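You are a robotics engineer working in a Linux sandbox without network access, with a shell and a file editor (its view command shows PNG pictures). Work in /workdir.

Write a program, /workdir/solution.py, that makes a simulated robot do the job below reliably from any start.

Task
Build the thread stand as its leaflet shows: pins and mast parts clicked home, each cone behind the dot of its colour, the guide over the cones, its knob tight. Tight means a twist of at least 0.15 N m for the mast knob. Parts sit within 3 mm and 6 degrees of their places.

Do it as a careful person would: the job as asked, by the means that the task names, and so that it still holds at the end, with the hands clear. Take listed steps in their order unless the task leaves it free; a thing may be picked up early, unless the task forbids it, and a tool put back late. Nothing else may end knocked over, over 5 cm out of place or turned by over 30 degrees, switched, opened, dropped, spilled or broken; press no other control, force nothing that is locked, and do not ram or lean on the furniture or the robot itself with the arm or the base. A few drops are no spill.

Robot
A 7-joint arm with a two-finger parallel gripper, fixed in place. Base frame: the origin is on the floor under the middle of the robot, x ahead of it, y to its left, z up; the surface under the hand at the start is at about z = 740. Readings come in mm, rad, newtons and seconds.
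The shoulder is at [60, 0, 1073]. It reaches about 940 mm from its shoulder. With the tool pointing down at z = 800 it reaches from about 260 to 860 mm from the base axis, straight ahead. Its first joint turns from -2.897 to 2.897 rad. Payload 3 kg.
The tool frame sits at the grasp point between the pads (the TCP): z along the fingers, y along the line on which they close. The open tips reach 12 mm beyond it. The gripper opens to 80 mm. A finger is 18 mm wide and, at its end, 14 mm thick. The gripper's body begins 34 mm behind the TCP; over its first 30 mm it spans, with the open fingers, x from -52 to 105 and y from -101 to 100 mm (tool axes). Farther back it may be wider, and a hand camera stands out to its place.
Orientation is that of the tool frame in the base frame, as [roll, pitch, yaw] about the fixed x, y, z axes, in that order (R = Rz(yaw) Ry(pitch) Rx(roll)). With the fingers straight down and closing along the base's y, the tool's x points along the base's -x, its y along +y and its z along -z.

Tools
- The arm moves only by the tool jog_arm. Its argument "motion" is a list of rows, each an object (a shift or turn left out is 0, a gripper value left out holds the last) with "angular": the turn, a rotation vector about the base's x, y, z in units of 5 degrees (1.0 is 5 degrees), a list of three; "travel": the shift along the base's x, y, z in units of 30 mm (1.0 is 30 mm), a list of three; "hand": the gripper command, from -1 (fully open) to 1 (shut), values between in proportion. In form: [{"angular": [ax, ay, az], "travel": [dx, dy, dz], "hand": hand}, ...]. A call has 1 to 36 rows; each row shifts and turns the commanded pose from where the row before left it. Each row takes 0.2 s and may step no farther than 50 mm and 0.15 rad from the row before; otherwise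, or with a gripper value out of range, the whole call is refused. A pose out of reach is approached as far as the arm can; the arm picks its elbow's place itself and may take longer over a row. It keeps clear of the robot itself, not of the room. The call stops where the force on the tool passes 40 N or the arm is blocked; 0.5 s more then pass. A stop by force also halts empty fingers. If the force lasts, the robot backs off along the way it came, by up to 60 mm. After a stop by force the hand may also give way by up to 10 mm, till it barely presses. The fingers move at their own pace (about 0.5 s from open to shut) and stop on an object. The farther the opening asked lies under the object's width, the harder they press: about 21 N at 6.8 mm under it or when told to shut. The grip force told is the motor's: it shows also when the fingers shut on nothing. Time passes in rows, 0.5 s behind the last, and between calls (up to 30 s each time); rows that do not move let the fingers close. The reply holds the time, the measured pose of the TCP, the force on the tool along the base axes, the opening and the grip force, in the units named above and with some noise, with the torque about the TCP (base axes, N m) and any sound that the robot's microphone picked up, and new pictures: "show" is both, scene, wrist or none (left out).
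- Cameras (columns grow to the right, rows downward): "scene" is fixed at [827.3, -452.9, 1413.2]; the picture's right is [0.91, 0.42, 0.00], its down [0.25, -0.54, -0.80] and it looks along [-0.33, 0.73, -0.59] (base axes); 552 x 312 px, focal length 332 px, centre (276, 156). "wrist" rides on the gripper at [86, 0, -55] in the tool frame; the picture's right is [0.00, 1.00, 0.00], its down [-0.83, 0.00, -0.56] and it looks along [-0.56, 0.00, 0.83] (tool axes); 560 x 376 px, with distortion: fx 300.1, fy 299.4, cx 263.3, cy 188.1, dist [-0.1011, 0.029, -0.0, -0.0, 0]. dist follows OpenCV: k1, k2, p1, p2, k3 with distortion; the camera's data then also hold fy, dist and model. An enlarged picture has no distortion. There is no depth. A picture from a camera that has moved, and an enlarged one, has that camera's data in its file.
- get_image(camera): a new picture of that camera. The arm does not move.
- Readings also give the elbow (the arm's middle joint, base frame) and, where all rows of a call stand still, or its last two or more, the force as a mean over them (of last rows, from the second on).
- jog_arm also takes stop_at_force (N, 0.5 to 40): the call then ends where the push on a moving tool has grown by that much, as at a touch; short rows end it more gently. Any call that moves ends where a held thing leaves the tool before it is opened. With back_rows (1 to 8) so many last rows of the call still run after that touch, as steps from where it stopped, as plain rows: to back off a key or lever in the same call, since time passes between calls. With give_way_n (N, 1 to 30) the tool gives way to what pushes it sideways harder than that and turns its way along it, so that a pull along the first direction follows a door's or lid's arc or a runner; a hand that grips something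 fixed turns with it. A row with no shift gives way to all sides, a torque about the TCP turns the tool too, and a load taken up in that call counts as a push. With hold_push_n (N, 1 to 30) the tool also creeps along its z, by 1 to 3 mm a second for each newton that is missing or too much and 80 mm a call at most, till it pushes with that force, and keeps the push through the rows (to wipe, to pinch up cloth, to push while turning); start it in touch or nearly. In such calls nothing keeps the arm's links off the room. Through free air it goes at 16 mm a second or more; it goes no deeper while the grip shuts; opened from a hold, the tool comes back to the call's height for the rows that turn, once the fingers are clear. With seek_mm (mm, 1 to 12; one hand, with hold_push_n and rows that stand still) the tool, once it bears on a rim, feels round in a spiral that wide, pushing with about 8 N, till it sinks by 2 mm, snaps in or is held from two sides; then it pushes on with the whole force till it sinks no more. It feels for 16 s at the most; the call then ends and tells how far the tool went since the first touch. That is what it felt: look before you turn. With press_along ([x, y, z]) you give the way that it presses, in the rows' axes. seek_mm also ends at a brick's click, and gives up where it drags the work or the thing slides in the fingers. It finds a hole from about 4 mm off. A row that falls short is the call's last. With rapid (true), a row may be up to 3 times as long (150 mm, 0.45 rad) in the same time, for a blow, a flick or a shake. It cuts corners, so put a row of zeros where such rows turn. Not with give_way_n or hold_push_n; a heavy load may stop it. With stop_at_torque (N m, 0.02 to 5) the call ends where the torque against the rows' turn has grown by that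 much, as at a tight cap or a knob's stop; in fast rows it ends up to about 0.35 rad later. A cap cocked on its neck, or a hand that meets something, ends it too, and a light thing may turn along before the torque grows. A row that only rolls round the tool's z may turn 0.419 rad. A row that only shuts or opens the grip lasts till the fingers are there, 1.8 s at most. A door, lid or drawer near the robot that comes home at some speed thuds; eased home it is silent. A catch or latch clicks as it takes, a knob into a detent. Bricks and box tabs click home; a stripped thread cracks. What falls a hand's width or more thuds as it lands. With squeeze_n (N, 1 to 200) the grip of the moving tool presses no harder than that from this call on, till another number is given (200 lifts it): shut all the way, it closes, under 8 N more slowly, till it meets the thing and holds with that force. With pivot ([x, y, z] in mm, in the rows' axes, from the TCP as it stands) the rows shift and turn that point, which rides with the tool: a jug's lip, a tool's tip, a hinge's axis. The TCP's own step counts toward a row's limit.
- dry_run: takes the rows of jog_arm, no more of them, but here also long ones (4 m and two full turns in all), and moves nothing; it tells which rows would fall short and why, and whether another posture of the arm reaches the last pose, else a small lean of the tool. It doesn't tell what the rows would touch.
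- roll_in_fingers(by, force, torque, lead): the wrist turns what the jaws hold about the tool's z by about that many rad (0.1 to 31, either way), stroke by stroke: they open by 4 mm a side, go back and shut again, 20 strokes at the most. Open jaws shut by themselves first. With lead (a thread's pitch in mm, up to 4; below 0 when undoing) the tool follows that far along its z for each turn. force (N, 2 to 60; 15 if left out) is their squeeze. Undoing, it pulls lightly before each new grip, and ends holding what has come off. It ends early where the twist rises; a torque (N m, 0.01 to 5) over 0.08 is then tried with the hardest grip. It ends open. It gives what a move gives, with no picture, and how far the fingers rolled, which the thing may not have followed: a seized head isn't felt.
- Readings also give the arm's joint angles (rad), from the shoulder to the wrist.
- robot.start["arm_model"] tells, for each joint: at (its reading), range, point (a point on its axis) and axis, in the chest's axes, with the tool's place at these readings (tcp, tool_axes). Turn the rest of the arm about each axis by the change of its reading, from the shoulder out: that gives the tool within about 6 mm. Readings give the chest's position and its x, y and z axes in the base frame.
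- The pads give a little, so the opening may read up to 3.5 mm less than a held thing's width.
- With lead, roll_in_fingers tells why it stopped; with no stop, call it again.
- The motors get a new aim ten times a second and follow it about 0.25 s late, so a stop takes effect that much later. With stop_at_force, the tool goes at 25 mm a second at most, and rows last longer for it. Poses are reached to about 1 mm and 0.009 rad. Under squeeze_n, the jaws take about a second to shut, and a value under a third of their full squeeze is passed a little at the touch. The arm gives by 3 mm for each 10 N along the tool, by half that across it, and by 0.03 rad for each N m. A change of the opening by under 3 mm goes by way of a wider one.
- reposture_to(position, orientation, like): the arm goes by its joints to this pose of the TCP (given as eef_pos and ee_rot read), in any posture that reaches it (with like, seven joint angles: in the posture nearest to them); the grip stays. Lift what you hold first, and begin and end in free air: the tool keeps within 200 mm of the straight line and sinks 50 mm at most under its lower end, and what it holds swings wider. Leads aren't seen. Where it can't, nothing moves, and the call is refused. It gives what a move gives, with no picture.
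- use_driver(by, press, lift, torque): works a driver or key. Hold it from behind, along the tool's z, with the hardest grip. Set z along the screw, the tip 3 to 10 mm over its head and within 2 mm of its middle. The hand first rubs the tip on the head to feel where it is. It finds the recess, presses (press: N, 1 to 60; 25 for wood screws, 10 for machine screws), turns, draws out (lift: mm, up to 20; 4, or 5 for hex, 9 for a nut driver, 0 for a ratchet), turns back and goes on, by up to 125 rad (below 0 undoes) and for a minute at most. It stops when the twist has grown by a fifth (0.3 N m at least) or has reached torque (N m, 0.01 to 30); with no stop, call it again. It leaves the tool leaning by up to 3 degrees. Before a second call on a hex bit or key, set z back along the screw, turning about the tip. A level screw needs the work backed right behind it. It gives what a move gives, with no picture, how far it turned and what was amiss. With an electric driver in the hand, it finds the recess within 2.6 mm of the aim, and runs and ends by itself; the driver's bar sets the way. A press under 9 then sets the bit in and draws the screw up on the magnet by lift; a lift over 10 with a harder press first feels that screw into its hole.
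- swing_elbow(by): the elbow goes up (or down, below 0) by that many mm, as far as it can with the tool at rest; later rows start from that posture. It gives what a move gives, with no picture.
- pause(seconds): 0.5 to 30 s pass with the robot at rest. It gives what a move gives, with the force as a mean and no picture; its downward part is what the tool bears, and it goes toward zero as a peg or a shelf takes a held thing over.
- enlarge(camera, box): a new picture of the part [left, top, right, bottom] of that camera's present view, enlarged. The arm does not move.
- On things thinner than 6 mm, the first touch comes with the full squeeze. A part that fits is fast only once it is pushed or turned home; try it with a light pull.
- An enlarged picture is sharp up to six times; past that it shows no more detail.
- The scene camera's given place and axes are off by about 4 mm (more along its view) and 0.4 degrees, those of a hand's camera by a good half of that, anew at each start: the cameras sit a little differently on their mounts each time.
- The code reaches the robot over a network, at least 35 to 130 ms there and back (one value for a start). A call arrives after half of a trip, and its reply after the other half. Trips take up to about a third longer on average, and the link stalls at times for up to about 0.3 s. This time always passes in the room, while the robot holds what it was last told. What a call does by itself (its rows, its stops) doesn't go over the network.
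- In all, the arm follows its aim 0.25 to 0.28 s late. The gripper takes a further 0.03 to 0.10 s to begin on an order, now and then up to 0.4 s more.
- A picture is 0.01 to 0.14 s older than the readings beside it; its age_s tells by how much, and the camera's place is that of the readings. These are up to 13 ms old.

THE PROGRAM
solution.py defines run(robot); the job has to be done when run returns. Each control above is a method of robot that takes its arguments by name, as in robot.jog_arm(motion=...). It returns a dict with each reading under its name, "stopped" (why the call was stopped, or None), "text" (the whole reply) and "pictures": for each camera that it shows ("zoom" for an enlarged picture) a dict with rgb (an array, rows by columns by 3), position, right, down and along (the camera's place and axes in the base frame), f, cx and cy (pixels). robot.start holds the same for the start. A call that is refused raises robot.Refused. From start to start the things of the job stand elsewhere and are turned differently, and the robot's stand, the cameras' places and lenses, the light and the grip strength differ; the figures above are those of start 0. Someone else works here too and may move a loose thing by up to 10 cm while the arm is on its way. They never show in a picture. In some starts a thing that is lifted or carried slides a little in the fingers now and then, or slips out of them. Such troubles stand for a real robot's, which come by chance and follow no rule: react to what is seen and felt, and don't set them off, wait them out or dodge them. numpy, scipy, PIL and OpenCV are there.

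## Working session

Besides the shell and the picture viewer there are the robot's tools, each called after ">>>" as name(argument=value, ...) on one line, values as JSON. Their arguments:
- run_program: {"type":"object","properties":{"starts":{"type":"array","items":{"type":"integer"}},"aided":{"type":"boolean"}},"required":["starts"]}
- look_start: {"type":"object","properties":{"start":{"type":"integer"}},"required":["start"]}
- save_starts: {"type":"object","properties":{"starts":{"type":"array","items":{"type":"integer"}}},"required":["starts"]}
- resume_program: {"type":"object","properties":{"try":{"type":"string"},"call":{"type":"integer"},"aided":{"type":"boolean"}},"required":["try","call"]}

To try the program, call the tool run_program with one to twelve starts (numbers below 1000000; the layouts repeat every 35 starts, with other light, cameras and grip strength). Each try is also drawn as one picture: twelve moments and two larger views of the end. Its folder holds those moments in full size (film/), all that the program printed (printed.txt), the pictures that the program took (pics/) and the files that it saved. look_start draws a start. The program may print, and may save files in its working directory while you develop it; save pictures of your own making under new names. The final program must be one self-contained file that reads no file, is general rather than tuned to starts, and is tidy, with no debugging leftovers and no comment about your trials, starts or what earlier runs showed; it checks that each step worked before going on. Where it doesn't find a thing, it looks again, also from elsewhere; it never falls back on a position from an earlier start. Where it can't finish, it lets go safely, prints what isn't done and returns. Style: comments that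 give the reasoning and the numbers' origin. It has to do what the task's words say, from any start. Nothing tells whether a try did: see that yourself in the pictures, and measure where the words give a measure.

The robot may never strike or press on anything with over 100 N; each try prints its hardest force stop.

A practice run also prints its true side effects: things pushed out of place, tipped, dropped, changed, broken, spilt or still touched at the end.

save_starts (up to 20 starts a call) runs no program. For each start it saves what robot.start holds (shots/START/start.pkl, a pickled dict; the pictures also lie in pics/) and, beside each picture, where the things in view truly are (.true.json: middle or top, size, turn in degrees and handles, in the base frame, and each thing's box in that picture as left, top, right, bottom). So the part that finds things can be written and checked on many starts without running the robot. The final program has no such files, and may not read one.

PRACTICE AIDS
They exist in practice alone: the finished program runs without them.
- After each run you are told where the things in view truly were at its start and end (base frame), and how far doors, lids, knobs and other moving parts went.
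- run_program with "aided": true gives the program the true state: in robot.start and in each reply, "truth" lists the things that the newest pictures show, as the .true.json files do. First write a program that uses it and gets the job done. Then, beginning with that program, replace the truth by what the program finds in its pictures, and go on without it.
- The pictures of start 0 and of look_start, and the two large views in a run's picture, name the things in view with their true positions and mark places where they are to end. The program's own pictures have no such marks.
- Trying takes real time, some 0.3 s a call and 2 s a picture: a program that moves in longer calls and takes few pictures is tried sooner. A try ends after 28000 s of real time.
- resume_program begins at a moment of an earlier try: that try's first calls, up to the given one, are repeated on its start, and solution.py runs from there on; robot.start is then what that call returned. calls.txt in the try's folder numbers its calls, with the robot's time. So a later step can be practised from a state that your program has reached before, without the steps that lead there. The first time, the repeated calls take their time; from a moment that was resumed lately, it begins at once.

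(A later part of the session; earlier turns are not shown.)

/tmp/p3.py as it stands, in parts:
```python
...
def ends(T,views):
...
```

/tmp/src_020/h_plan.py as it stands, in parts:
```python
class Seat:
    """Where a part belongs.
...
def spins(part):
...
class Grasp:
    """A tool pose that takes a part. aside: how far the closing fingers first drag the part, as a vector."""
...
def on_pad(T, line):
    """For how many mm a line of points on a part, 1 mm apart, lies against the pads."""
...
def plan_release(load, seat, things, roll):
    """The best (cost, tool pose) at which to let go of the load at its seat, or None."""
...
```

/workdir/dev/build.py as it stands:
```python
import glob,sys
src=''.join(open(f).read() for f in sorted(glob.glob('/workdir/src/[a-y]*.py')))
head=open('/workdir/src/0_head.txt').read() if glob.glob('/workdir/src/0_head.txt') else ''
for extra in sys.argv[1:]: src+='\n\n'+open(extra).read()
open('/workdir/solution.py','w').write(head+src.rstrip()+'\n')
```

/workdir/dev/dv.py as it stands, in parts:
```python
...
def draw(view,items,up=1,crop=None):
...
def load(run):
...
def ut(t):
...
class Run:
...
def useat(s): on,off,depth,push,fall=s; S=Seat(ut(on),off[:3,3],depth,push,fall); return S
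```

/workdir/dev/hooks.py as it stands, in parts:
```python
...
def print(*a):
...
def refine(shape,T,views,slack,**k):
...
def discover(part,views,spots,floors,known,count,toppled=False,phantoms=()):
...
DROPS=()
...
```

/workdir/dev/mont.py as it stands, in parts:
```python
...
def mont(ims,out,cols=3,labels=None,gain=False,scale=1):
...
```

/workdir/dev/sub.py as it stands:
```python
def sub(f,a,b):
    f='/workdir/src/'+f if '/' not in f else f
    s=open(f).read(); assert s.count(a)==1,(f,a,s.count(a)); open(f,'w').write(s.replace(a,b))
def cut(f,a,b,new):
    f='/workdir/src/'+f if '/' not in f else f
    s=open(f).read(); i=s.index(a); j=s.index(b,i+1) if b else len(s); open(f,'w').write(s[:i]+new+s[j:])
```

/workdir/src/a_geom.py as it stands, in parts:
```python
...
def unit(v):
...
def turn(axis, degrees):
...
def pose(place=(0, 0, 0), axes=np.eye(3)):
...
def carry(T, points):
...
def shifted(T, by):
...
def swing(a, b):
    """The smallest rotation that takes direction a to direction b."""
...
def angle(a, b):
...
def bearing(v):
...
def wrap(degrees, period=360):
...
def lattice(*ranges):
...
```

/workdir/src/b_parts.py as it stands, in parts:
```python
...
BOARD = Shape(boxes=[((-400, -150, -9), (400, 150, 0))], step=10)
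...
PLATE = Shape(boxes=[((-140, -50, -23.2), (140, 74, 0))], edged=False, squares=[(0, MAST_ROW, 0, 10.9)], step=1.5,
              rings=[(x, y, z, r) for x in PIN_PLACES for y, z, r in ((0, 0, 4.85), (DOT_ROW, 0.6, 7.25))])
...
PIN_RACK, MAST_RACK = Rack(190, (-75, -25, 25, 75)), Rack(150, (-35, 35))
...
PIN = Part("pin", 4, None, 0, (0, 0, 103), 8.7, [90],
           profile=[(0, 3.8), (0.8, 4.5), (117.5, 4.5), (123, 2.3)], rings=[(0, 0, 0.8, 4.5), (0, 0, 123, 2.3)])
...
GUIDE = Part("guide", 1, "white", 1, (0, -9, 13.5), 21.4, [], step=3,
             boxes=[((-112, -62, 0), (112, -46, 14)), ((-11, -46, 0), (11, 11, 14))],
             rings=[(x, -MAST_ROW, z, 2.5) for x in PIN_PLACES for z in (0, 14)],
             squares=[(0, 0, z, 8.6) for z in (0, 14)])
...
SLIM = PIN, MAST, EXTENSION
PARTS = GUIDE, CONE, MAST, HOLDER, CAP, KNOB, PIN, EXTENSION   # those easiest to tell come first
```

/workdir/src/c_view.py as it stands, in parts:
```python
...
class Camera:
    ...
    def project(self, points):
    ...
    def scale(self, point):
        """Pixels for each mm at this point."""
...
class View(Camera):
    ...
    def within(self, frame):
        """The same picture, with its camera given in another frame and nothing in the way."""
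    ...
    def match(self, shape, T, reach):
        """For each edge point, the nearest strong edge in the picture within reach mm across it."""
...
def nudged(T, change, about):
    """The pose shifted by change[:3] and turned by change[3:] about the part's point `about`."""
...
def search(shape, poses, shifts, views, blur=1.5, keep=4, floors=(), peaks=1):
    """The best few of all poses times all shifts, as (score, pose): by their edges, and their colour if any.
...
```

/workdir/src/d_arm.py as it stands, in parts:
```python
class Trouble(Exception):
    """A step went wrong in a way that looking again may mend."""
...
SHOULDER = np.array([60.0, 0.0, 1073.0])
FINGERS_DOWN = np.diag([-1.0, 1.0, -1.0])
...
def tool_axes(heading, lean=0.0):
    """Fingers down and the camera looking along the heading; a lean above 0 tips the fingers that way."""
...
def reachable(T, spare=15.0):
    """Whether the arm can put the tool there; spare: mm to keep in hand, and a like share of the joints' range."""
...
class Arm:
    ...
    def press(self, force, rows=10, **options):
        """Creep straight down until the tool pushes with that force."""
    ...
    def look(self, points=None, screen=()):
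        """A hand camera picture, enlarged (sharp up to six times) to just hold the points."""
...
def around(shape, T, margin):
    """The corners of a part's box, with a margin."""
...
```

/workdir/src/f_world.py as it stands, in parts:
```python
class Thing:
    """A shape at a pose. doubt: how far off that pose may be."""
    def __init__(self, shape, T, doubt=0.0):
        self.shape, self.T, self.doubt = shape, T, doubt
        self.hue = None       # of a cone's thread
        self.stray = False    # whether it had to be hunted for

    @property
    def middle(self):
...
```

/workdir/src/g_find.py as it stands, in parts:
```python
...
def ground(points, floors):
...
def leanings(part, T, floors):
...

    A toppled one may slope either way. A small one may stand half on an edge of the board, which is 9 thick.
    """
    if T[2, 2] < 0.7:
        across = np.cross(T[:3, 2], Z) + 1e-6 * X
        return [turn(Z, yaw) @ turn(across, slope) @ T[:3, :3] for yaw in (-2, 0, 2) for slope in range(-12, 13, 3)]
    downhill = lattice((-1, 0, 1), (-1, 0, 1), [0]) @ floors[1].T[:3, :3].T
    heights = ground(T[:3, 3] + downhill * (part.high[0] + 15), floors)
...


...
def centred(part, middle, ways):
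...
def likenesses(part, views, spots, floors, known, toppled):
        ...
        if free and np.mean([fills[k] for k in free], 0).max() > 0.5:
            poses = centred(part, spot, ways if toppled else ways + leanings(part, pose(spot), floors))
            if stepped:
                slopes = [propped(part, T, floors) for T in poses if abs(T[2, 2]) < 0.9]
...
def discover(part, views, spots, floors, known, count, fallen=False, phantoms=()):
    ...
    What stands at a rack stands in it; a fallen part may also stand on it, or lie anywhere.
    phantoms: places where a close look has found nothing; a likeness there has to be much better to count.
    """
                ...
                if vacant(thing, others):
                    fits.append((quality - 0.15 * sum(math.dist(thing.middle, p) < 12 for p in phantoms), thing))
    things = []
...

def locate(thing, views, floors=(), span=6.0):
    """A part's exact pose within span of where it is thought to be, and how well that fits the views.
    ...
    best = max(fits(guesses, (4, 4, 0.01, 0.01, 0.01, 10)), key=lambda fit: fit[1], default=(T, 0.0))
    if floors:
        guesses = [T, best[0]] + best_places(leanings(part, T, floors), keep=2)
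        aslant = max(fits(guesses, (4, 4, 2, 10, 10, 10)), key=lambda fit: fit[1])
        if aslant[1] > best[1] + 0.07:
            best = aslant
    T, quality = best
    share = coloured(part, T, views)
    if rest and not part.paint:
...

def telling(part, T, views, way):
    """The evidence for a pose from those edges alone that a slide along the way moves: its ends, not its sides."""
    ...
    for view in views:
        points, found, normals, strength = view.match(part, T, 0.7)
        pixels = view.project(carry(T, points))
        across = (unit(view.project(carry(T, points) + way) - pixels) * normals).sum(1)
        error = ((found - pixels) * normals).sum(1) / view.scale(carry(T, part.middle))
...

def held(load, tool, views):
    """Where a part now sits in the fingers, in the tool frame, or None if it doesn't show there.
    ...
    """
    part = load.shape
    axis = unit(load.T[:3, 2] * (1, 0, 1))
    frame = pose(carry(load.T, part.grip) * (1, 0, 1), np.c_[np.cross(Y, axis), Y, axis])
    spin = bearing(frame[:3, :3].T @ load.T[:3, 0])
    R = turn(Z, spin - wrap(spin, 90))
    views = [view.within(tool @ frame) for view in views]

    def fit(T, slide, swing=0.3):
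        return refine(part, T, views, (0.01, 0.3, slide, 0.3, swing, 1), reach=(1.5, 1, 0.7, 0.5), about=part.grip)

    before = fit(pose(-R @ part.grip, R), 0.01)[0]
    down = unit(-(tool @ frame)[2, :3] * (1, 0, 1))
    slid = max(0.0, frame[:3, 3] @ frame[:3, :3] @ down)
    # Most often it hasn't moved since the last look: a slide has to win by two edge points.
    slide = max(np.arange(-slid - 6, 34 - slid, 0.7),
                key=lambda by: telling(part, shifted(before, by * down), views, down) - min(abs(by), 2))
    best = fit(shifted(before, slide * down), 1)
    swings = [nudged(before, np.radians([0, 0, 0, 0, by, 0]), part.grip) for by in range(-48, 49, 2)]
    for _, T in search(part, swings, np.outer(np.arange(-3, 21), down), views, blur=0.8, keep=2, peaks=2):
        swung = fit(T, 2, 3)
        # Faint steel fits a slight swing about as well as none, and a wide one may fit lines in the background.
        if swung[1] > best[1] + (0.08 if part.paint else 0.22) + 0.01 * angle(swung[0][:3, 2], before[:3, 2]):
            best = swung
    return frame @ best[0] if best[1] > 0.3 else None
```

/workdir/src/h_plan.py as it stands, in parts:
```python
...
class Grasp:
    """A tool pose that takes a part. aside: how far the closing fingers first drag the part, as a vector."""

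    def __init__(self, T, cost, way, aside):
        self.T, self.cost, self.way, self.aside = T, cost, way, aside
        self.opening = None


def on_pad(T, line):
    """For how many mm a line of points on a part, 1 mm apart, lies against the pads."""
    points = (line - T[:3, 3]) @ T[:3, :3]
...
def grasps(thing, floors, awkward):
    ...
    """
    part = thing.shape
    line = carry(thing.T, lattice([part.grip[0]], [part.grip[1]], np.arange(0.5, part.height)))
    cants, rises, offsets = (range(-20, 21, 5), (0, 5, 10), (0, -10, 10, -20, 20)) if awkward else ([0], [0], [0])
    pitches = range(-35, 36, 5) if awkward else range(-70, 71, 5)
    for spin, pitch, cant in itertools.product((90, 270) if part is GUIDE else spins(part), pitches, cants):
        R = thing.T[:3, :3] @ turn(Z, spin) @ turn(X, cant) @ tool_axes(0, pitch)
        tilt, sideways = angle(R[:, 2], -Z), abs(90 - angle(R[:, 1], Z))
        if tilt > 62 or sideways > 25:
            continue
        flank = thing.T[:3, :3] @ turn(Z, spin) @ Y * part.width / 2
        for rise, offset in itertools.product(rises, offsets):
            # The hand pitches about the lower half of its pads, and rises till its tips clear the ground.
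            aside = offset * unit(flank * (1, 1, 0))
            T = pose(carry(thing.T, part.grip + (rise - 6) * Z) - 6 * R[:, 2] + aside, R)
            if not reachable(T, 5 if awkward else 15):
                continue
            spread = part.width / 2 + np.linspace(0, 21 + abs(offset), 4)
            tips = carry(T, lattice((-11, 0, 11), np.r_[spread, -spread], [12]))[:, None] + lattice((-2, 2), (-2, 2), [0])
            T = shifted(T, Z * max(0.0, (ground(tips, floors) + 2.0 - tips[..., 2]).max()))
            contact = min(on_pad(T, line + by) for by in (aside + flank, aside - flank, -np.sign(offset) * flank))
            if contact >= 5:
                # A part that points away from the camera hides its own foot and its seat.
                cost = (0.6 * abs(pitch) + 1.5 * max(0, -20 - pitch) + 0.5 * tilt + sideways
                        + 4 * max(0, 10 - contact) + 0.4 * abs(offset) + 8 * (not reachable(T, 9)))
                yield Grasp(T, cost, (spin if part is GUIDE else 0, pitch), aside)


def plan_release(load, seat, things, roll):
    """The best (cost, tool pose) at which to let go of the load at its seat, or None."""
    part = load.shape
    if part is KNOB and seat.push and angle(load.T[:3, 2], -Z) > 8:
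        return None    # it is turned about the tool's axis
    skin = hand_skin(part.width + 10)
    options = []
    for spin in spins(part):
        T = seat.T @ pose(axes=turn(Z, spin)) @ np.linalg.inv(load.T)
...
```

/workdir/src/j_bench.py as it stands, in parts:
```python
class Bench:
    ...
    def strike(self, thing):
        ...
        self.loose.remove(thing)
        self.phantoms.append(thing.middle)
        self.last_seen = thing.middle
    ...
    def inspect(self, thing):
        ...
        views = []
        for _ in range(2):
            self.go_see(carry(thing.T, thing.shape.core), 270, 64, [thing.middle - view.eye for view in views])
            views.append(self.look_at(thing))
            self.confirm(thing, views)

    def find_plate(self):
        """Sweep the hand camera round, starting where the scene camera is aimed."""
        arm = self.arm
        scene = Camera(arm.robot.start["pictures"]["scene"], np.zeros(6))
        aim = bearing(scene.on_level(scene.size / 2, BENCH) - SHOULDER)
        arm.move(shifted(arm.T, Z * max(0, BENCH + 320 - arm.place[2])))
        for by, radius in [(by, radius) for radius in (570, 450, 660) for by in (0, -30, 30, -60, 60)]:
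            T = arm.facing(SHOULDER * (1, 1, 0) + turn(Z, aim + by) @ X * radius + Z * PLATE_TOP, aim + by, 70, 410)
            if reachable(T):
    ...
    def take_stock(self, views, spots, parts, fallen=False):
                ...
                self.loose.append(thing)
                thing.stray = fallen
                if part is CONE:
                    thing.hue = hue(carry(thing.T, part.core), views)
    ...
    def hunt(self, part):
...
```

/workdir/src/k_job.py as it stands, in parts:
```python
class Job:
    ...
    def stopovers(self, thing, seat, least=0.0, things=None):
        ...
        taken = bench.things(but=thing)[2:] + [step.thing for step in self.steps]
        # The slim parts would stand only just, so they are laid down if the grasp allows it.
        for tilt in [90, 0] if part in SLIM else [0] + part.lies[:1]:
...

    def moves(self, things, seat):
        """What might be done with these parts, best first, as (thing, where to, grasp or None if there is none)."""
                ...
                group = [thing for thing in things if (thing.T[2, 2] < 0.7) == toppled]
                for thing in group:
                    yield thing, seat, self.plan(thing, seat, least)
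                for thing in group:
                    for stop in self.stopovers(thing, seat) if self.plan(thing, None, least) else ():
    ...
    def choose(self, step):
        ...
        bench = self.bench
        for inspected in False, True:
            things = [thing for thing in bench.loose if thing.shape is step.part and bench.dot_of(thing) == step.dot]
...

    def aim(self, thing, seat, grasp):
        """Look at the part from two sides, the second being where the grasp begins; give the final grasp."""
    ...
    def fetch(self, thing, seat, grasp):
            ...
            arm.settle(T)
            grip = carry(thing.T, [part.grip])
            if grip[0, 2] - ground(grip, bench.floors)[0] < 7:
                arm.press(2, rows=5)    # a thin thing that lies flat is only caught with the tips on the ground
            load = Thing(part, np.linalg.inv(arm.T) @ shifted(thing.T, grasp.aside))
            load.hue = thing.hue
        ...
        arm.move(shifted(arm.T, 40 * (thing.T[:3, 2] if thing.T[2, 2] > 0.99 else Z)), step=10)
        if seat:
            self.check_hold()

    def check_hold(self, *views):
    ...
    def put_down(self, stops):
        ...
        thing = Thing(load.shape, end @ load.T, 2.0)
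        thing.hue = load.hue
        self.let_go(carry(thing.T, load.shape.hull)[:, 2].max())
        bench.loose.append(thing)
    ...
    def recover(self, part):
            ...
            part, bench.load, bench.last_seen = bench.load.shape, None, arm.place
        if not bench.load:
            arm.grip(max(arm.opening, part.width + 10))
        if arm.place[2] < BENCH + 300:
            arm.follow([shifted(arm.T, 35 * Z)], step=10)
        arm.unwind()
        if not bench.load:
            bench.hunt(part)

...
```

View /workdir/pics/a.png

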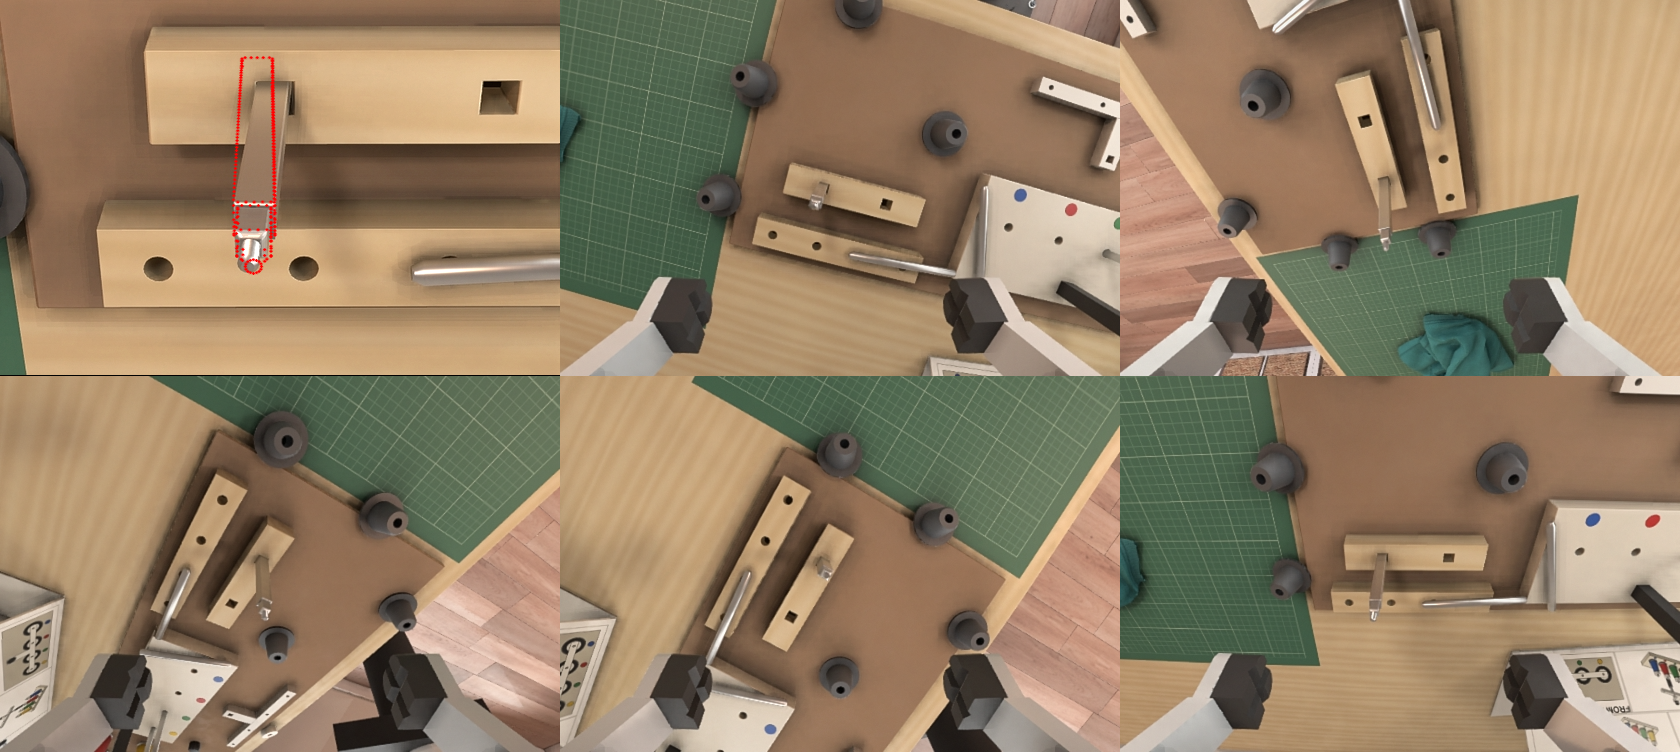

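```bash
cd /workdir && export OMP_NUM_THREADS=1 && cat > /tmp/e3.py <<'E'
exec(open('/workdir/dev/sub.py').read())
sub('g_find.py','''    A toppled one may slope either way. A small one may stand half on an edge of the board, which is 9 thick.
    """
    if T[2, 2] < 0.7:
        across = np.cross(T[:3, 2], Z) + 1e-6 * X
        return [turn(Z, yaw) @ turn(across, slope) @ T[:3, :3] for yaw in (-2, 0, 2) for slope in range(-12, 13, 3)]
''','''    A toppled one may slope either way, and a slim one lean in its slot. A small one may stand half on an
    edge of the board, which is 9 thick.
    """
    if T[2, 2] < 0.7:
        across = np.cross(T[:3, 2], Z) + 1e-6 * X
        return [turn(Z, yaw) @ turn(across, slope) @ T[:3, :3] for yaw in (-2, 0, 2) for slope in range(-12, 13, 3)]
    if part in SLIM:
        return [turn(turn(Z, way) @ X, 3.5) @ swing(T[:3, 2], Z) @ T[:3, :3] for way in range(0, 360, 45)]
''')
sub('g_find.py','''            poses = centred(part, spot, ways if toppled else ways + leanings(part, pose(spot), floors))
''','''            poses = centred(part, spot, ways if toppled or part in SLIM else ways + leanings(part, pose(spot), floors))
''')
sub('g_find.py','''    if floors:
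        guesses = [T, best[0]] + best_places(leanings(part, T, floors), keep=2)
        aslant = max(fits(guesses, (4, 4, 2, 10, 10, 10)), key=lambda fit: fit[1])
        if aslant[1] > best[1] + 0.07:
            best = aslant
    T, quality = best
''','''    if floors or part in SLIM and best[1] < 0.6:
        guesses = [T, best[0]] + best_places(leanings(part, T, floors), keep=2)
        aslant = max(fits(guesses, (4, 4, 2, 10, 10, 10) if floors else (4, 4, 0.01, 2, 2, 10)), key=lambda fit: fit[1])
        if aslant[1] > best[1] + (0.07 if floors else 0.12):
            best = aslant
    if rest and part in SLIM and best[1] > 0.25:
        best, = fits([endwise(part, best[0], views)], (1, 1, 0.5, 1, 1, 1))
    T, quality = best
''')
sub('g_find.py','''def locate(thing, views''','''def evidence(part, T, views, weigh):
    """How far a pose is borne out: each edge point adds up to a half if it is found, and takes that off if not.

    weigh: gives the weights from a view, the points on the part and their edges' normals in the picture.
    """
    total = 0.0
    for view in views:
        points, found, normals, strength = view.match(part, T, 0.8)
        error = ((found - view.project(carry(T, points))) * normals).sum(1) / view.scale(carry(T, part.middle))
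        total += weigh(view, points, normals) @ (strength / (1 + (error / 0.65) ** 4) - 0.5)
    return total


def endwise(part, T, views):
    """A slim part's sides fit anywhere along it and either way round: the pose that its ends speak for."""
    def at_ends(view, points, normals):
        return np.abs(points[:, 2] - part.middle[2]) > part.height / 2 - (8 if part is PIN else 22)

    flipped = T @ nudged(np.eye(4), np.radians([0, 0, 0, 0, 180, 0]), part.middle)
    return max((shifted(U, by * T[:3, 2]) for U in (T, flipped) for by in range(-24, 25)),
               key=lambda U: evidence(part, U, views, at_ends))


def locate(thing, views''')
cut('g_find.py','def telling(','def held(','')
cut('g_find.py','    part = load.shape\n    axis = unit(load.T',None,'''    part = load.shape
    axis = unit(load.T[:3, 2] * (1, 0, 1))
    grip = np.r_[part.grip[:2], min(part.grip[2], np.linalg.inv(load.T)[2, 3])] if part in SLIM else part.grip
    frame = pose(carry(load.T, grip) * (1, 0, 1), np.c_[np.cross(Y, axis), Y, axis])
    spin = bearing(frame[:3, :3].T @ load.T[:3, 0])
    R = turn(Z, spin - wrap(spin, 90))
    views = [view.within(tool @ frame) for view in views]

    def fit(T, slide, swing=0.3):
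        return refine(part, T, views, (0.01, 0.3, slide, 0.3, swing, 1), reach=(1.5, 1, 0.7, 0.5), about=grip)

    before = fit(pose(-R @ grip, R), 0.01)[0]
    down = unit(-(tool @ frame)[2, :3] * (1, 0, 1))
    slid = max(0.0, frame[:3, 3] @ frame[:3, :3] @ down)

    def telling(T):
        """Only those edges tell of a slide that it moves: the part's ends, not its sides."""
        def moved(view, points, normals):
            return (unit(view.project(carry(T, points) + down) - view.project(carry(T, points))) * normals).sum(1) ** 2
        return evidence(part, T, views, moved)

    # Most often it hasn't moved since the last look: a slide has to win by two edge points.
    slide = max(np.arange(-slid - 6, 34 - slid, 0.7), key=lambda by: telling(shifted(before, by * down)) - min(abs(by), 2))
    best = fit(shifted(before, slide * down), 1)
    swings = [nudged(before, np.radians([0, 0, 0, 0, by, 0]), grip) for by in range(-48, 49, 2)]
    for _, T in search(part, swings, np.outer(np.arange(-3, 21), down), views, blur=0.8, keep=2, peaks=2):
        swung = fit(T, 2, 3)
        # Faint steel fits a slight swing about as well as none, and a wide one may fit lines in the background.
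        if swung[1] > best[1] + (0.08 if part.paint else 0.22) + 0.01 * angle(swung[0][:3, 2], before[:3, 2]):
            best = swung
    return frame @ best[0] if best[1] > 0.3 else None


''')
sub('g_find.py','''view.match(part, T, 0.8)
        error = ((found - view.project(carry(T, points))) * normals).sum(1) / view.scale(carry(T, part.middle))
        total += weigh(view, points, normals) @ (strength / (1 + (error / 0.65) ** 4) - 0.5)''','''view.match(part, T, 0.7)
        error = ((found - view.project(carry(T, points))) * normals).sum(1) / view.scale(carry(T, part.middle))
        total += weigh(view, points, normals) @ (strength / (1 + (error / 0.6) ** 4) - 0.5)''')
sub('g_find.py','''sum(math.dist(thing.middle, p) < 12 for p in phantoms), thing))''','''sum(not vacant(thing, [other]) for other in phantoms), thing))''')
sub('g_find.py','''    phantoms: places where a close look has found nothing; a likeness there has to be much better to count.''','''    phantoms: likenesses that have come to nothing; one in the same place has to be much better to count.''')
sub('j_bench.py','self.phantoms.append(thing.middle)','self.phantoms.append(thing)')
sub('j_bench.py','''                thing.stray = fallen
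''','''                thing.credit = 4 if fallen else math.inf
''')
sub('f_world.py','''        self.hue = None       # of a cone's thread
        self.stray = False    # whether it had to be hunted for
''','''        self.hue = None           # of a cone's thread
        self.credit = math.inf    # for how many more troubles a hunted part is believed in
''')
cut('k_job.py','        for inspected in False, True:','    def aim(','''        for _ in range(2):
            things = [thing for thing in bench.loose if thing.shape is step.part and bench.dot_of(thing) == step.dot]
            # A part that had to be hunted for goes first: it may be in the others' way.
            things.sort(key=lambda thing: (thing.credit, np.linalg.norm(thing.middle - SHOULDER)))
            for thing, seat, grasp in self.moves(things, step.seat):
                if grasp:
                    return thing, seat, grasp
            for thing in things:
                bench.inspect(thing)
            bench.hunt(step.part)
        raise Trouble("none is found that can be taken")

''')
sub('k_job.py','''        if not bench.load:
            bench.hunt(part)
''','''        if not bench.load:
            for thing in [thing for thing in bench.loose if thing.shape is part]:
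                thing.credit -= 1
                if thing.credit <= 0:
                    bench.strike(thing)
            bench.hunt(part)
''')
cut('h_plan.py','    part = thing.shape\n    line = carry','def plan_release(','''    part = thing.shape
    line = carry(thing.T, lattice([part.grip[0]], [part.grip[1]], np.arange(0.5, part.height)))
    pitches, cants, rises, offsets = range(-70, 71, 5), [0], [0], [0]
    if awkward:
        pitches, cants, rises, offsets = range(-35, 36, 5), range(-20, 21, 5), (0, 5, 10), (0, -10, 10, -20, 20)
    elif part in SLIM and thing.T[2, 2] < 0.7:
        pitches, rises = range(-100, 101, 5), range(0, 25 - int(part.grip[2]), -15)   # anywhere along it
    for spin, pitch, cant in itertools.product((90, 270) if part is GUIDE else spins(part), pitches, cants):
        R = thing.T[:3, :3] @ turn(Z, spin) @ turn(X, cant) @ tool_axes(0, pitch)
        tilt, sideways = angle(R[:, 2], -Z), abs(90 - angle(R[:, 1], Z))
        if tilt > 62 or sideways > 25:
            continue
        flank = thing.T[:3, :3] @ turn(Z, spin) @ Y * part.width / 2
        for rise, offset in itertools.product(rises, offsets):
            # The hand pitches about the lower half of its pads, and rises till its tips clear the ground.
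            aside = offset * unit(flank * (1, 1, 0))
            T = pose(carry(thing.T, part.grip + (rise - 6) * Z) - 6 * R[:, 2] + aside, R)
            if not reachable(T, 5 if awkward else 15):
                continue
            spread = part.width / 2 + np.linspace(0, 21 + abs(offset), 4)
            tips = carry(T, lattice((-9, 0, 9), np.r_[spread, -spread], [12]))[:, None] + lattice((-3, 3), (-3, 3), [0])
            lift = (ground(tips, floors) + 2.0 - tips[..., 2]).max()
            T = shifted(T, Z * max(0.0, lift))
            # A thin thing that lies flat is only caught with the tips set on the ground.
            grounded = part in SLIM and lift > 0
            contact = min(on_pad(shifted(T, -2 * grounded * Z), line + by)
                          for by in (aside + flank, aside - flank, -np.sign(offset) * flank))
            if contact >= 5 + 3 * grounded:
                # A part that points away from the camera hides its own foot and its seat.
                cost = (0.6 * abs(pitch) + 1.5 * max(0, -20 - pitch) + 0.5 * tilt + sideways + 0.4 * max(0, -rise)
                        + 4 * max(0, 10 - contact) + 0.4 * abs(offset) + 8 * (not reachable(T, 9)))
                yield Grasp(T, cost, (spin if part is GUIDE else 0, pitch, rise), aside, grounded)


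''')
sub('h_plan.py','''    """A tool pose that takes a part. aside: how far the closing fingers first drag the part, as a vector."""

    def __init__(self, T, cost, way, aside):
        self.T, self.cost, self.way, self.aside = T, cost, way, aside
''','''    """A tool pose that takes a part.

    way: what tells apart the holds that it gives; aside: how far the closing fingers first drag the part,
    as a vector; grounded: whether the tips are set on the ground before they close.
    """

    def __init__(self, T, cost, way, aside, grounded):
        self.T, self.cost, self.way, self.aside, self.grounded = T, cost, way, aside, grounded
''')
sub('k_job.py','''            grip = carry(thing.T, [part.grip])
            if grip[0, 2] - ground(grip, bench.floors)[0] < 7:
                arm.press(2, rows=5)    # a thin thing that lies flat is only caught with the tips on the ground
''','''            if grasp.grounded:
                arm.press(2, rows=6)
''')
sub('k_job.py','''        if seat:
            self.check_hold()
''','''        if part in SLIM and thing.T[2, 2] < 0.7:
            # In the air, no shadow blurs its ends.
            view = arm.look(around(part, arm.T @ load.T, 20))
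            load.T = np.linalg.inv(arm.T) @ endwise(part, arm.T @ pose(-load.T[1, 3] * Y) @ load.T, [view])
        elif seat:
            self.check_hold()
''')
cut('k_job.py','        # The slim parts would stand only just','    def moves(','''        # The slim parts would stand only just, so they are laid down if the grasp allows it. Failing all else,
        # one is laid where it can be taken by its top and stood up.
        aims = [(90, seat), (0, seat), (90, None)] if part in SLIM else [(tilt, seat) for tilt in [0] + part.lies[:1]]
        for tilt, goal in aims:
            for yaw in range(0, 360, 45) if tilt or part is GUIDE else [0]:
                axes = turn(Z, yaw) @ turn(X, tilt)
                for place in bench.free_places(part, axes, taken):
                    stop = Seat(bench.board, place, 0, fall=6, axes=axes)
                    if angle(thing.T[:3, 2], Z) > tilt + 45 or self.plan(Thing(part, stop.T), goal, least, things):
                        yield stop

''')
E
python3 /tmp/e3.py && cat > /tmp/p4.py <<'E'
exec(open('/workdir/dev/dv.py').read())
class FA:
    T=pose((500,0,1100),FINGERS_DOWN); opening=80
def job_at(R,i):
    e=R.log[i]; j=Job.__new__(Job); j.arm=FA(); j.bench=b=Bench(j.arm); j.avoid=[]; j.troubles=(Trouble,)
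    b.frame=R.frame; b.floors=fl=[ut(t) for t in e['floors']]; b.board,b.plate=fl[1],fl[2]
    th=ut(e['thing'])
    for t in [th]+[ut(t) for t in e['others']]:
        if t.shape in PARTS: (b.built if t.doubt==.5 else b.loose).append(t)
        elif t.shape not in (PLATE,BOARD,PIN_RACK,MAST_RACK) and abs(t.shape.low[0]+212)<1: b.fixed.append(t)
    j.steps=j.leaflet(); return j,th,useat(e['seat'])
def one(a):
    s,i=a; R=Run('022_start%d'%s); j,th,seat=job_at(R,i); t=time.time(); rel=lambda p:carry(np.linalg.inv(R.frame),p).round(); n=0
    for thing,st,g in j.moves([th],seat):
        n+=1
        if g: break
    print(s,i,th.shape.name,rel(th.middle),n,'%.0fs'%(time.time()-t),*(('NONE',) if not g else ('seat' if st is seat else ('stop',rel(st.T[:3,3]),round(angle(st.T[:3,2],Z))),g.way,g.grounded,'tilt %.0f'%angle(g.T[:3,2],-Z))),flush=True)
from multiprocessing import Pool
if __name__=='__main__':
  with Pool(2) as p: p.map(one,[(1,13),(1,36),(1,82),(1,118),(2,13),(2,37),(2,59),(3,42),(3,79),(5,13),(5,44),(5,66),(5,105)],1)
E
timeout 550 python3 /tmp/p4.py
```

```text
1 36 pin [171.  17.   1.] 1 0s seat (0, 60, 0) True tilt 18
1 13 pin [206. 165. -26.] 2 1s NONE
1 118 mast extension [234.  32. -13.] 2 0s NONE
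1 82 black mast [119. -10.  13.] 1 1s seat (0, -80, -15) True tilt 10
2 13 pin [129.  24.   1.] 2 2s ('stop', array([279., -58., -23.]), 90) (0, -75, -75) True tilt 15
2 37 pin [204.  72.  -2.] 2 4s ('stop', array([279., -58., -23.]), 90) (0, -75, -75) False tilt 21
3 42 pin [-59. -60.   7.] 2 4s ('stop', array([277., -85., -16.]), 90) (0, 70, -45) True tilt 3
2 59 black mast [239.  31.   3.] 2 7s ('stop', array([ 236., -121.,  -19.]), 90) (0, 85, -30) True tilt 8
5 13 pin [54. 15.  4.] 1 1s seat (0, 45, 0) True tilt 42
3 79 mast extension [134. 132. -18.] 2 2s ('stop', array([300., -51., -15.]), 90) (0, -80, -60) True tilt 18
5 66 black mast [77. -6.  6.] 3 1s ('stop', array([174., -76., -17.]), 90) (0, 85, -60) True tilt 5
5 105 mast extension [229. -28. -21.] 2 0s NONE
5 44 pin [ -1. 191. -30.] 2 3s NONE
```

```bash
cd /workdir && export OMP_NUM_THREADS=1 && cat > /tmp/p5.py <<'E'
exec(open('/workdir/dev/dv.py').read())
R=Run('022_start1'); e=R.log[42]; vs=R.views(42); T=e['tool']@pose(-e['T0'][1,3]*Y)@e['T0']
U=endwise(PIN,T,vs); print('endwise',(U[:3,3]-T[:3,3])@T[:3,2],U[:3,2]@T[:3,2],'true off',(e['true']['centre']-carry(U,PIN.middle))@e['tool'][:3,:3])
mont([draw(vs[0],[]),draw(vs[0],[(PIN,U)])],'/workdir/pics/a.png',2)
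import cProfile,pstats
e=R.log[35]; known=[ut(x) for x in e['known']]; floors=known[:len(e['floors'])]
pr=cProfile.Profile(); pr.enable()
f=discover(PIN,R.views(35),e['spots'],floors,known,1,True)
pr.disable(); print([carry(np.linalg.inv(R.frame),t.middle) for t in f])
pstats.Stats(pr).sort_stats('cumtime').print_stats(16)
E
python3 /tmp/p5.py | cut -c1-140 | grep -v "^$"
```

```text
endwise 106.00000000000013 -1.0000000000000013 true off [ 6.27  0.11 -1.66]
[array([165.95,  14.02,   2.27])]
         20973265 function calls (20952097 primitive calls) in 61.433 seconds
   Ordered by: cumulative time
   List reduced from 265 to 16 due to restriction <16>
   ncalls  tottime  percall  cumtime  percall filename:lineno(function)
        1    0.001    0.001   61.410   61.410 /workdir/src/g_find.py:99(discover)
        3    0.041    0.014   47.599   15.866 /workdir/src/g_find.py:71(likenesses)
      346    4.407    0.013   46.877    0.135 /workdir/src/c_view.py:222(search)
    26247    0.734    0.000   18.828    0.001 /workdir/src/c_view.py:146(outline)
    26247    2.926    0.000   15.086    0.001 /workdir/src/a_geom.py:139(edges)
       21    0.001    0.000   13.673    0.651 /workdir/src/g_find.py:156(locate)
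   159498   12.122    0.000   12.149    0.000 /workdir/src/c_view.py:23(project)
    14929    0.608    0.000    9.951    0.001 /workdir/src/g_find.py:4(ground)
     4229    0.699    0.000    9.275    0.002 /workdir/src/c_view.py:154(match)
       48    0.001    0.000    8.148    0.170 /workdir/src/g_find.py:171(fits)
      167    0.301    0.002    8.147    0.049 /workdir/src/c_view.py:185(refine)
   509743    5.703    0.000    5.811    0.000 /workdir/src/a_geom.py:31(carry)
   143531    0.684    0.000    5.775    0.000 {built-in method builtins.sum}
    90439    2.165    0.000    5.530    0.000 /workdir/src/a_geom.py:74(box_distance)
   121594    0.906    0.000    4.998    0.000 /workdir/src/c_view.py:86(sample)
    43223    1.639    0.000    4.838    0.000 /workdir/src/a_geom.py:128(distance)
```

View /workdir/pics/a.png

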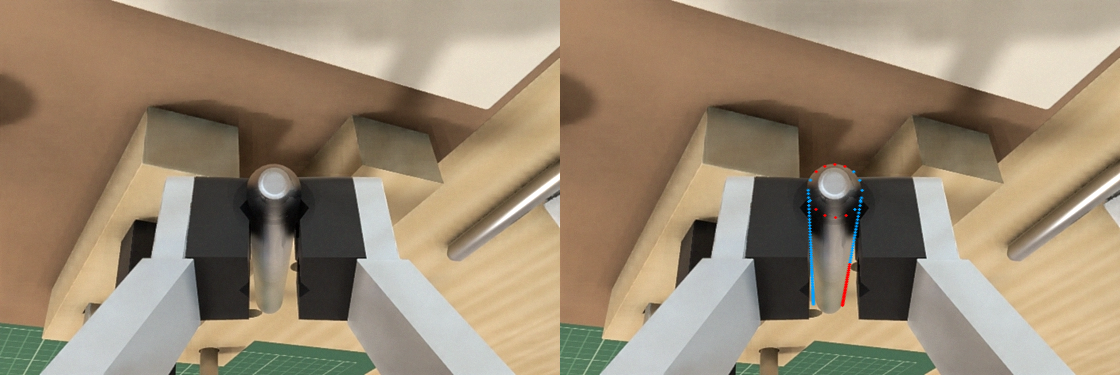

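```bash
cd /workdir && export OMP_NUM_THREADS=1 && cat > /tmp/e4.py <<'E'
exec(open('/workdir/dev/sub.py').read())
cut('k_job.py','        if part in SLIM and thing.T[2, 2] < 0.7:\n            # In the air','            self.check_hold()\n\n    def check_hold','        if seat:\n')
cut('k_job.py','        # The slim parts would stand only just','    def moves(','''        goals = [seat]
        for tilt in [0] + part.lies[:1]:
            stops = []
            for yaw in range(0, 360, 45) if tilt or part is GUIDE else [0]:
                axes = turn(Z, yaw) @ turn(X, tilt)
                for place in bench.free_places(part, axes, taken):
                    stop = Seat(bench.board, place, 0, fall=6, axes=axes)
                    if angle(thing.T[:3, 2], Z) > tilt + 45 and part not in SLIM or any(
                            self.plan(Thing(part, stop.T), goal, least, things) for goal in goals):
                        stops.append(stop)
                        yield stop
            if part in SLIM:
                goals = stops    # it is laid down only so as to be taken by its top and stood up

''')
sub('k_job.py','''                for thing in group:
                    yield thing, seat, self.plan(thing, seat, least)
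''','''                # Taken lying, a slim part would hide its seat from the camera: it is stood up first.
                for thing in () if toppled and group and group[0].shape in SLIM else group:
                    yield thing, seat, self.plan(thing, seat, least)
''')
E
python3 /tmp/e4.py; timeout 550 python3 /tmp/p4.py
```

```text
1 36 pin [171.  17.   1.] 1 1s ('stop', array([ 103., -164.,  -20.]), 0) (0, 60, 0) True tilt 18
1 82 black mast [119. -10.  13.] 1 1s ('stop', array([ 103., -164.,  -20.]), 0) (0, -80, -15) True tilt 10
2 13 pin [129.  24.   1.] 4 4s ('stop', array([279., -58., -23.]), 90) (0, -75, -75) True tilt 15
2 59 black mast [239.  31.   3.] 4 5s ('stop', array([235., -34., -19.]), 90) (0, 85, -30) True tilt 8
2 37 pin [204.  72.  -2.] 4 8s ('stop', array([279., -58., -23.]), 90) (0, -75, -75) False tilt 21
3 79 mast extension [134. 132. -18.] 4 4s ('stop', array([280., -88., -15.]), 90) (0, 90, 0) True tilt 9
5 13 pin [54. 15.  4.] 1 2s ('stop', array([ 261., -163.,  -26.]), 0) (0, 45, 0) True tilt 42
3 42 pin [-59. -60.   7.] 4 8s ('stop', array([277., -85., -16.]), 90) (0, 70, -45) True tilt 3
5 66 black mast [77. -6.  6.] 4 2s ('stop', array([174., -76., -17.]), 90) (0, 85, -60) True tilt 5multiprocessing.pool.RemoteTraceback: 
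"""
Traceback (most recent call last):
  File "/tmp/p4.py", line 17, in one
    print(s,i,th.shape.name,rel(th.middle),n,'%.0fs'%(time.time()-t),*(('NONE',) if not g else ('seat' if st is seat else ('stop',rel(st.T[:3,3]),round(angle(st.T[:3,2],Z))),g.way,g.grounded,'tilt %.0f'%angle(g.T[:3,2],-Z))),flush=True)
                                                                                        ^
UnboundLocalError: cannot access local variable 'g' where it is not associated with a value
"""

The above exception was the direct cause of the following exception:

Traceback (most recent call last):
  File "/tmp/p4.py", line 20, in <module>
    with Pool(2) as p: p.map(one,[(1,13),(1,36),(1,82),(1,118),(2,13),(2,37),(2,59),(3,42),(3,79),(5,13),(5,44),(5,66),(5,105)],1)
                       ~~~~~^^^^^^^^^^^^^^^^^^^^^^^^^^^^^^^^^^^^^^^^^^^^^^^^^^^^^^^^^^^^^^^^^^^^^^^^^^^^^^^^^^^^^^^^^^^^^^^^^^^^^^
UnboundLocalError: cannot access local variable 'g' where it is not associated with a value
```

```bash
cd /workdir && sed -n 14,75p src/k_job.py && cat > /tmp/h1.py <<'E'
ONLY=(0,1,16,17); DROPS=(1,16,17); DROP_TILT=28; CPU_LIMIT=650
E
python3 dev/build.py dev/hooks.py /tmp/h1.py && python3 -c "import ast;ast.parse(open('/workdir/solution.py').read())"; grep -n "stray\|telling" solution.py
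```

```text
    def plan(self, thing, seat, least=0.0, things=None, awkward=False):
        bench = self.bench
        others = [other for other in (things or bench.things()) + bench.bounds()
                  if other is not thing and other not in bench.floors[:2]]
        return plan_grasp(thing, seat, bench.floors, others, wrist_roll(self.arm.T), self.avoid, least, awkward)

    def stopovers(self, thing, seat, least=0.0, things=None):
        """Seats on the free board from where a part is nearer to its own seat: righted, or better placed."""
        bench, part = self.bench, thing.shape
        things = [other for other in things or bench.things() if other is not thing]
        taken = bench.things(but=thing)[2:] + [step.thing for step in self.steps]
        goals = [seat]
        for tilt in [0] + part.lies[:1]:
            stops = []
            for yaw in range(0, 360, 45) if tilt or part is GUIDE else [0]:
                axes = turn(Z, yaw) @ turn(X, tilt)
                for place in bench.free_places(part, axes, taken):
                    stop = Seat(bench.board, place, 0, fall=6, axes=axes)
                    if angle(thing.T[:3, 2], Z) > tilt + 45 and part not in SLIM or any(
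                            self.plan(Thing(part, stop.T), goal, least, things) for goal in goals):
                        stops.append(stop)
                        yield stop
            if part in SLIM:
                goals = stops    # it is laid down only so as to be taken by its top and stood up

    def moves(self, things, seat):
        """What might be done with these parts, best first, as (thing, where to, grasp or None if there is none)."""
        # Last of all, the margins give by 3 mm.
        for least in 0, -3:
            # A toppled part goes first: it may lie in the others' way.
            for toppled in True, False:
                group = [thing for thing in things if (thing.T[2, 2] < 0.7) == toppled]
                # Taken lying, a slim part would hide its seat from the camera: it is stood up first.
                for thing in () if toppled and group and group[0].shape in SLIM else group:
                    yield thing, seat, self.plan(thing, seat, least)
                for thing in group:
                    for stop in self.stopovers(thing, seat) if self.plan(thing, None, least) else ():
                        yield thing, stop, self.plan(thing, stop, least)
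            for thing in things:
                if thing.shape in (HOLDER, CONE, CAP, KNOB):
                    yield thing, None, self.plan(thing, None, least, awkward=True)

    def choose(self, step):
        """A loose part for this step, where it can be taken to (None: just out of its corner), and how."""
        bench = self.bench
        for _ in range(2):
            things = [thing for thing in bench.loose if thing.shape is step.part and bench.dot_of(thing) == step.dot]
            # A part that had to be hunted for goes first: it may be in the others' way.
            things.sort(key=lambda thing: (thing.credit, np.linalg.norm(thing.middle - SHOULDER)))
            for thing, seat, grasp in self.moves(things, step.seat):
                if grasp:
                    return thing, seat, grasp
            for thing in things:
                bench.inspect(thing)
            bench.hunt(step.part)
        raise Trouble("none is found that can be taken")

    def aim(self, thing, seat, grasp):
        """Look at the part from two sides, the second being where the grasp begins; give the final grasp."""
        arm, bench = self.arm, self.bench
        bench.go_see(carry(thing.T, thing.shape.core), 270, 64, [thing.middle - arm.camera(backed(grasp.T)).eye])
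        views = [bench.look_at(thing)]
1160:    def telling(T):
1167:    slide = max(np.arange(-slid - 6, 34 - slid, 0.7), key=lambda by: telling(shifted(before, by * down)) - min(abs(by), 2))
```

```bash
cd /workdir && cat > /tmp/e5.py <<'E'
exec(open('/workdir/dev/sub.py').read())
sub('k_job.py','''        thing.hue = load.hue
        self.let_go(''','''        thing.hue, thing.credit = load.hue, 4
        self.let_go(''')
sub('k_job.py','# A part that had to be hunted for goes first','# A part that has strayed goes first')
sub('f_world.py','a hunted part is believed in','a part that has strayed is believed in')
E
python3 /tmp/e5.py; python3 dev/build.py dev/hooks.py /tmp/h1.py
```

```text
(no output)
```

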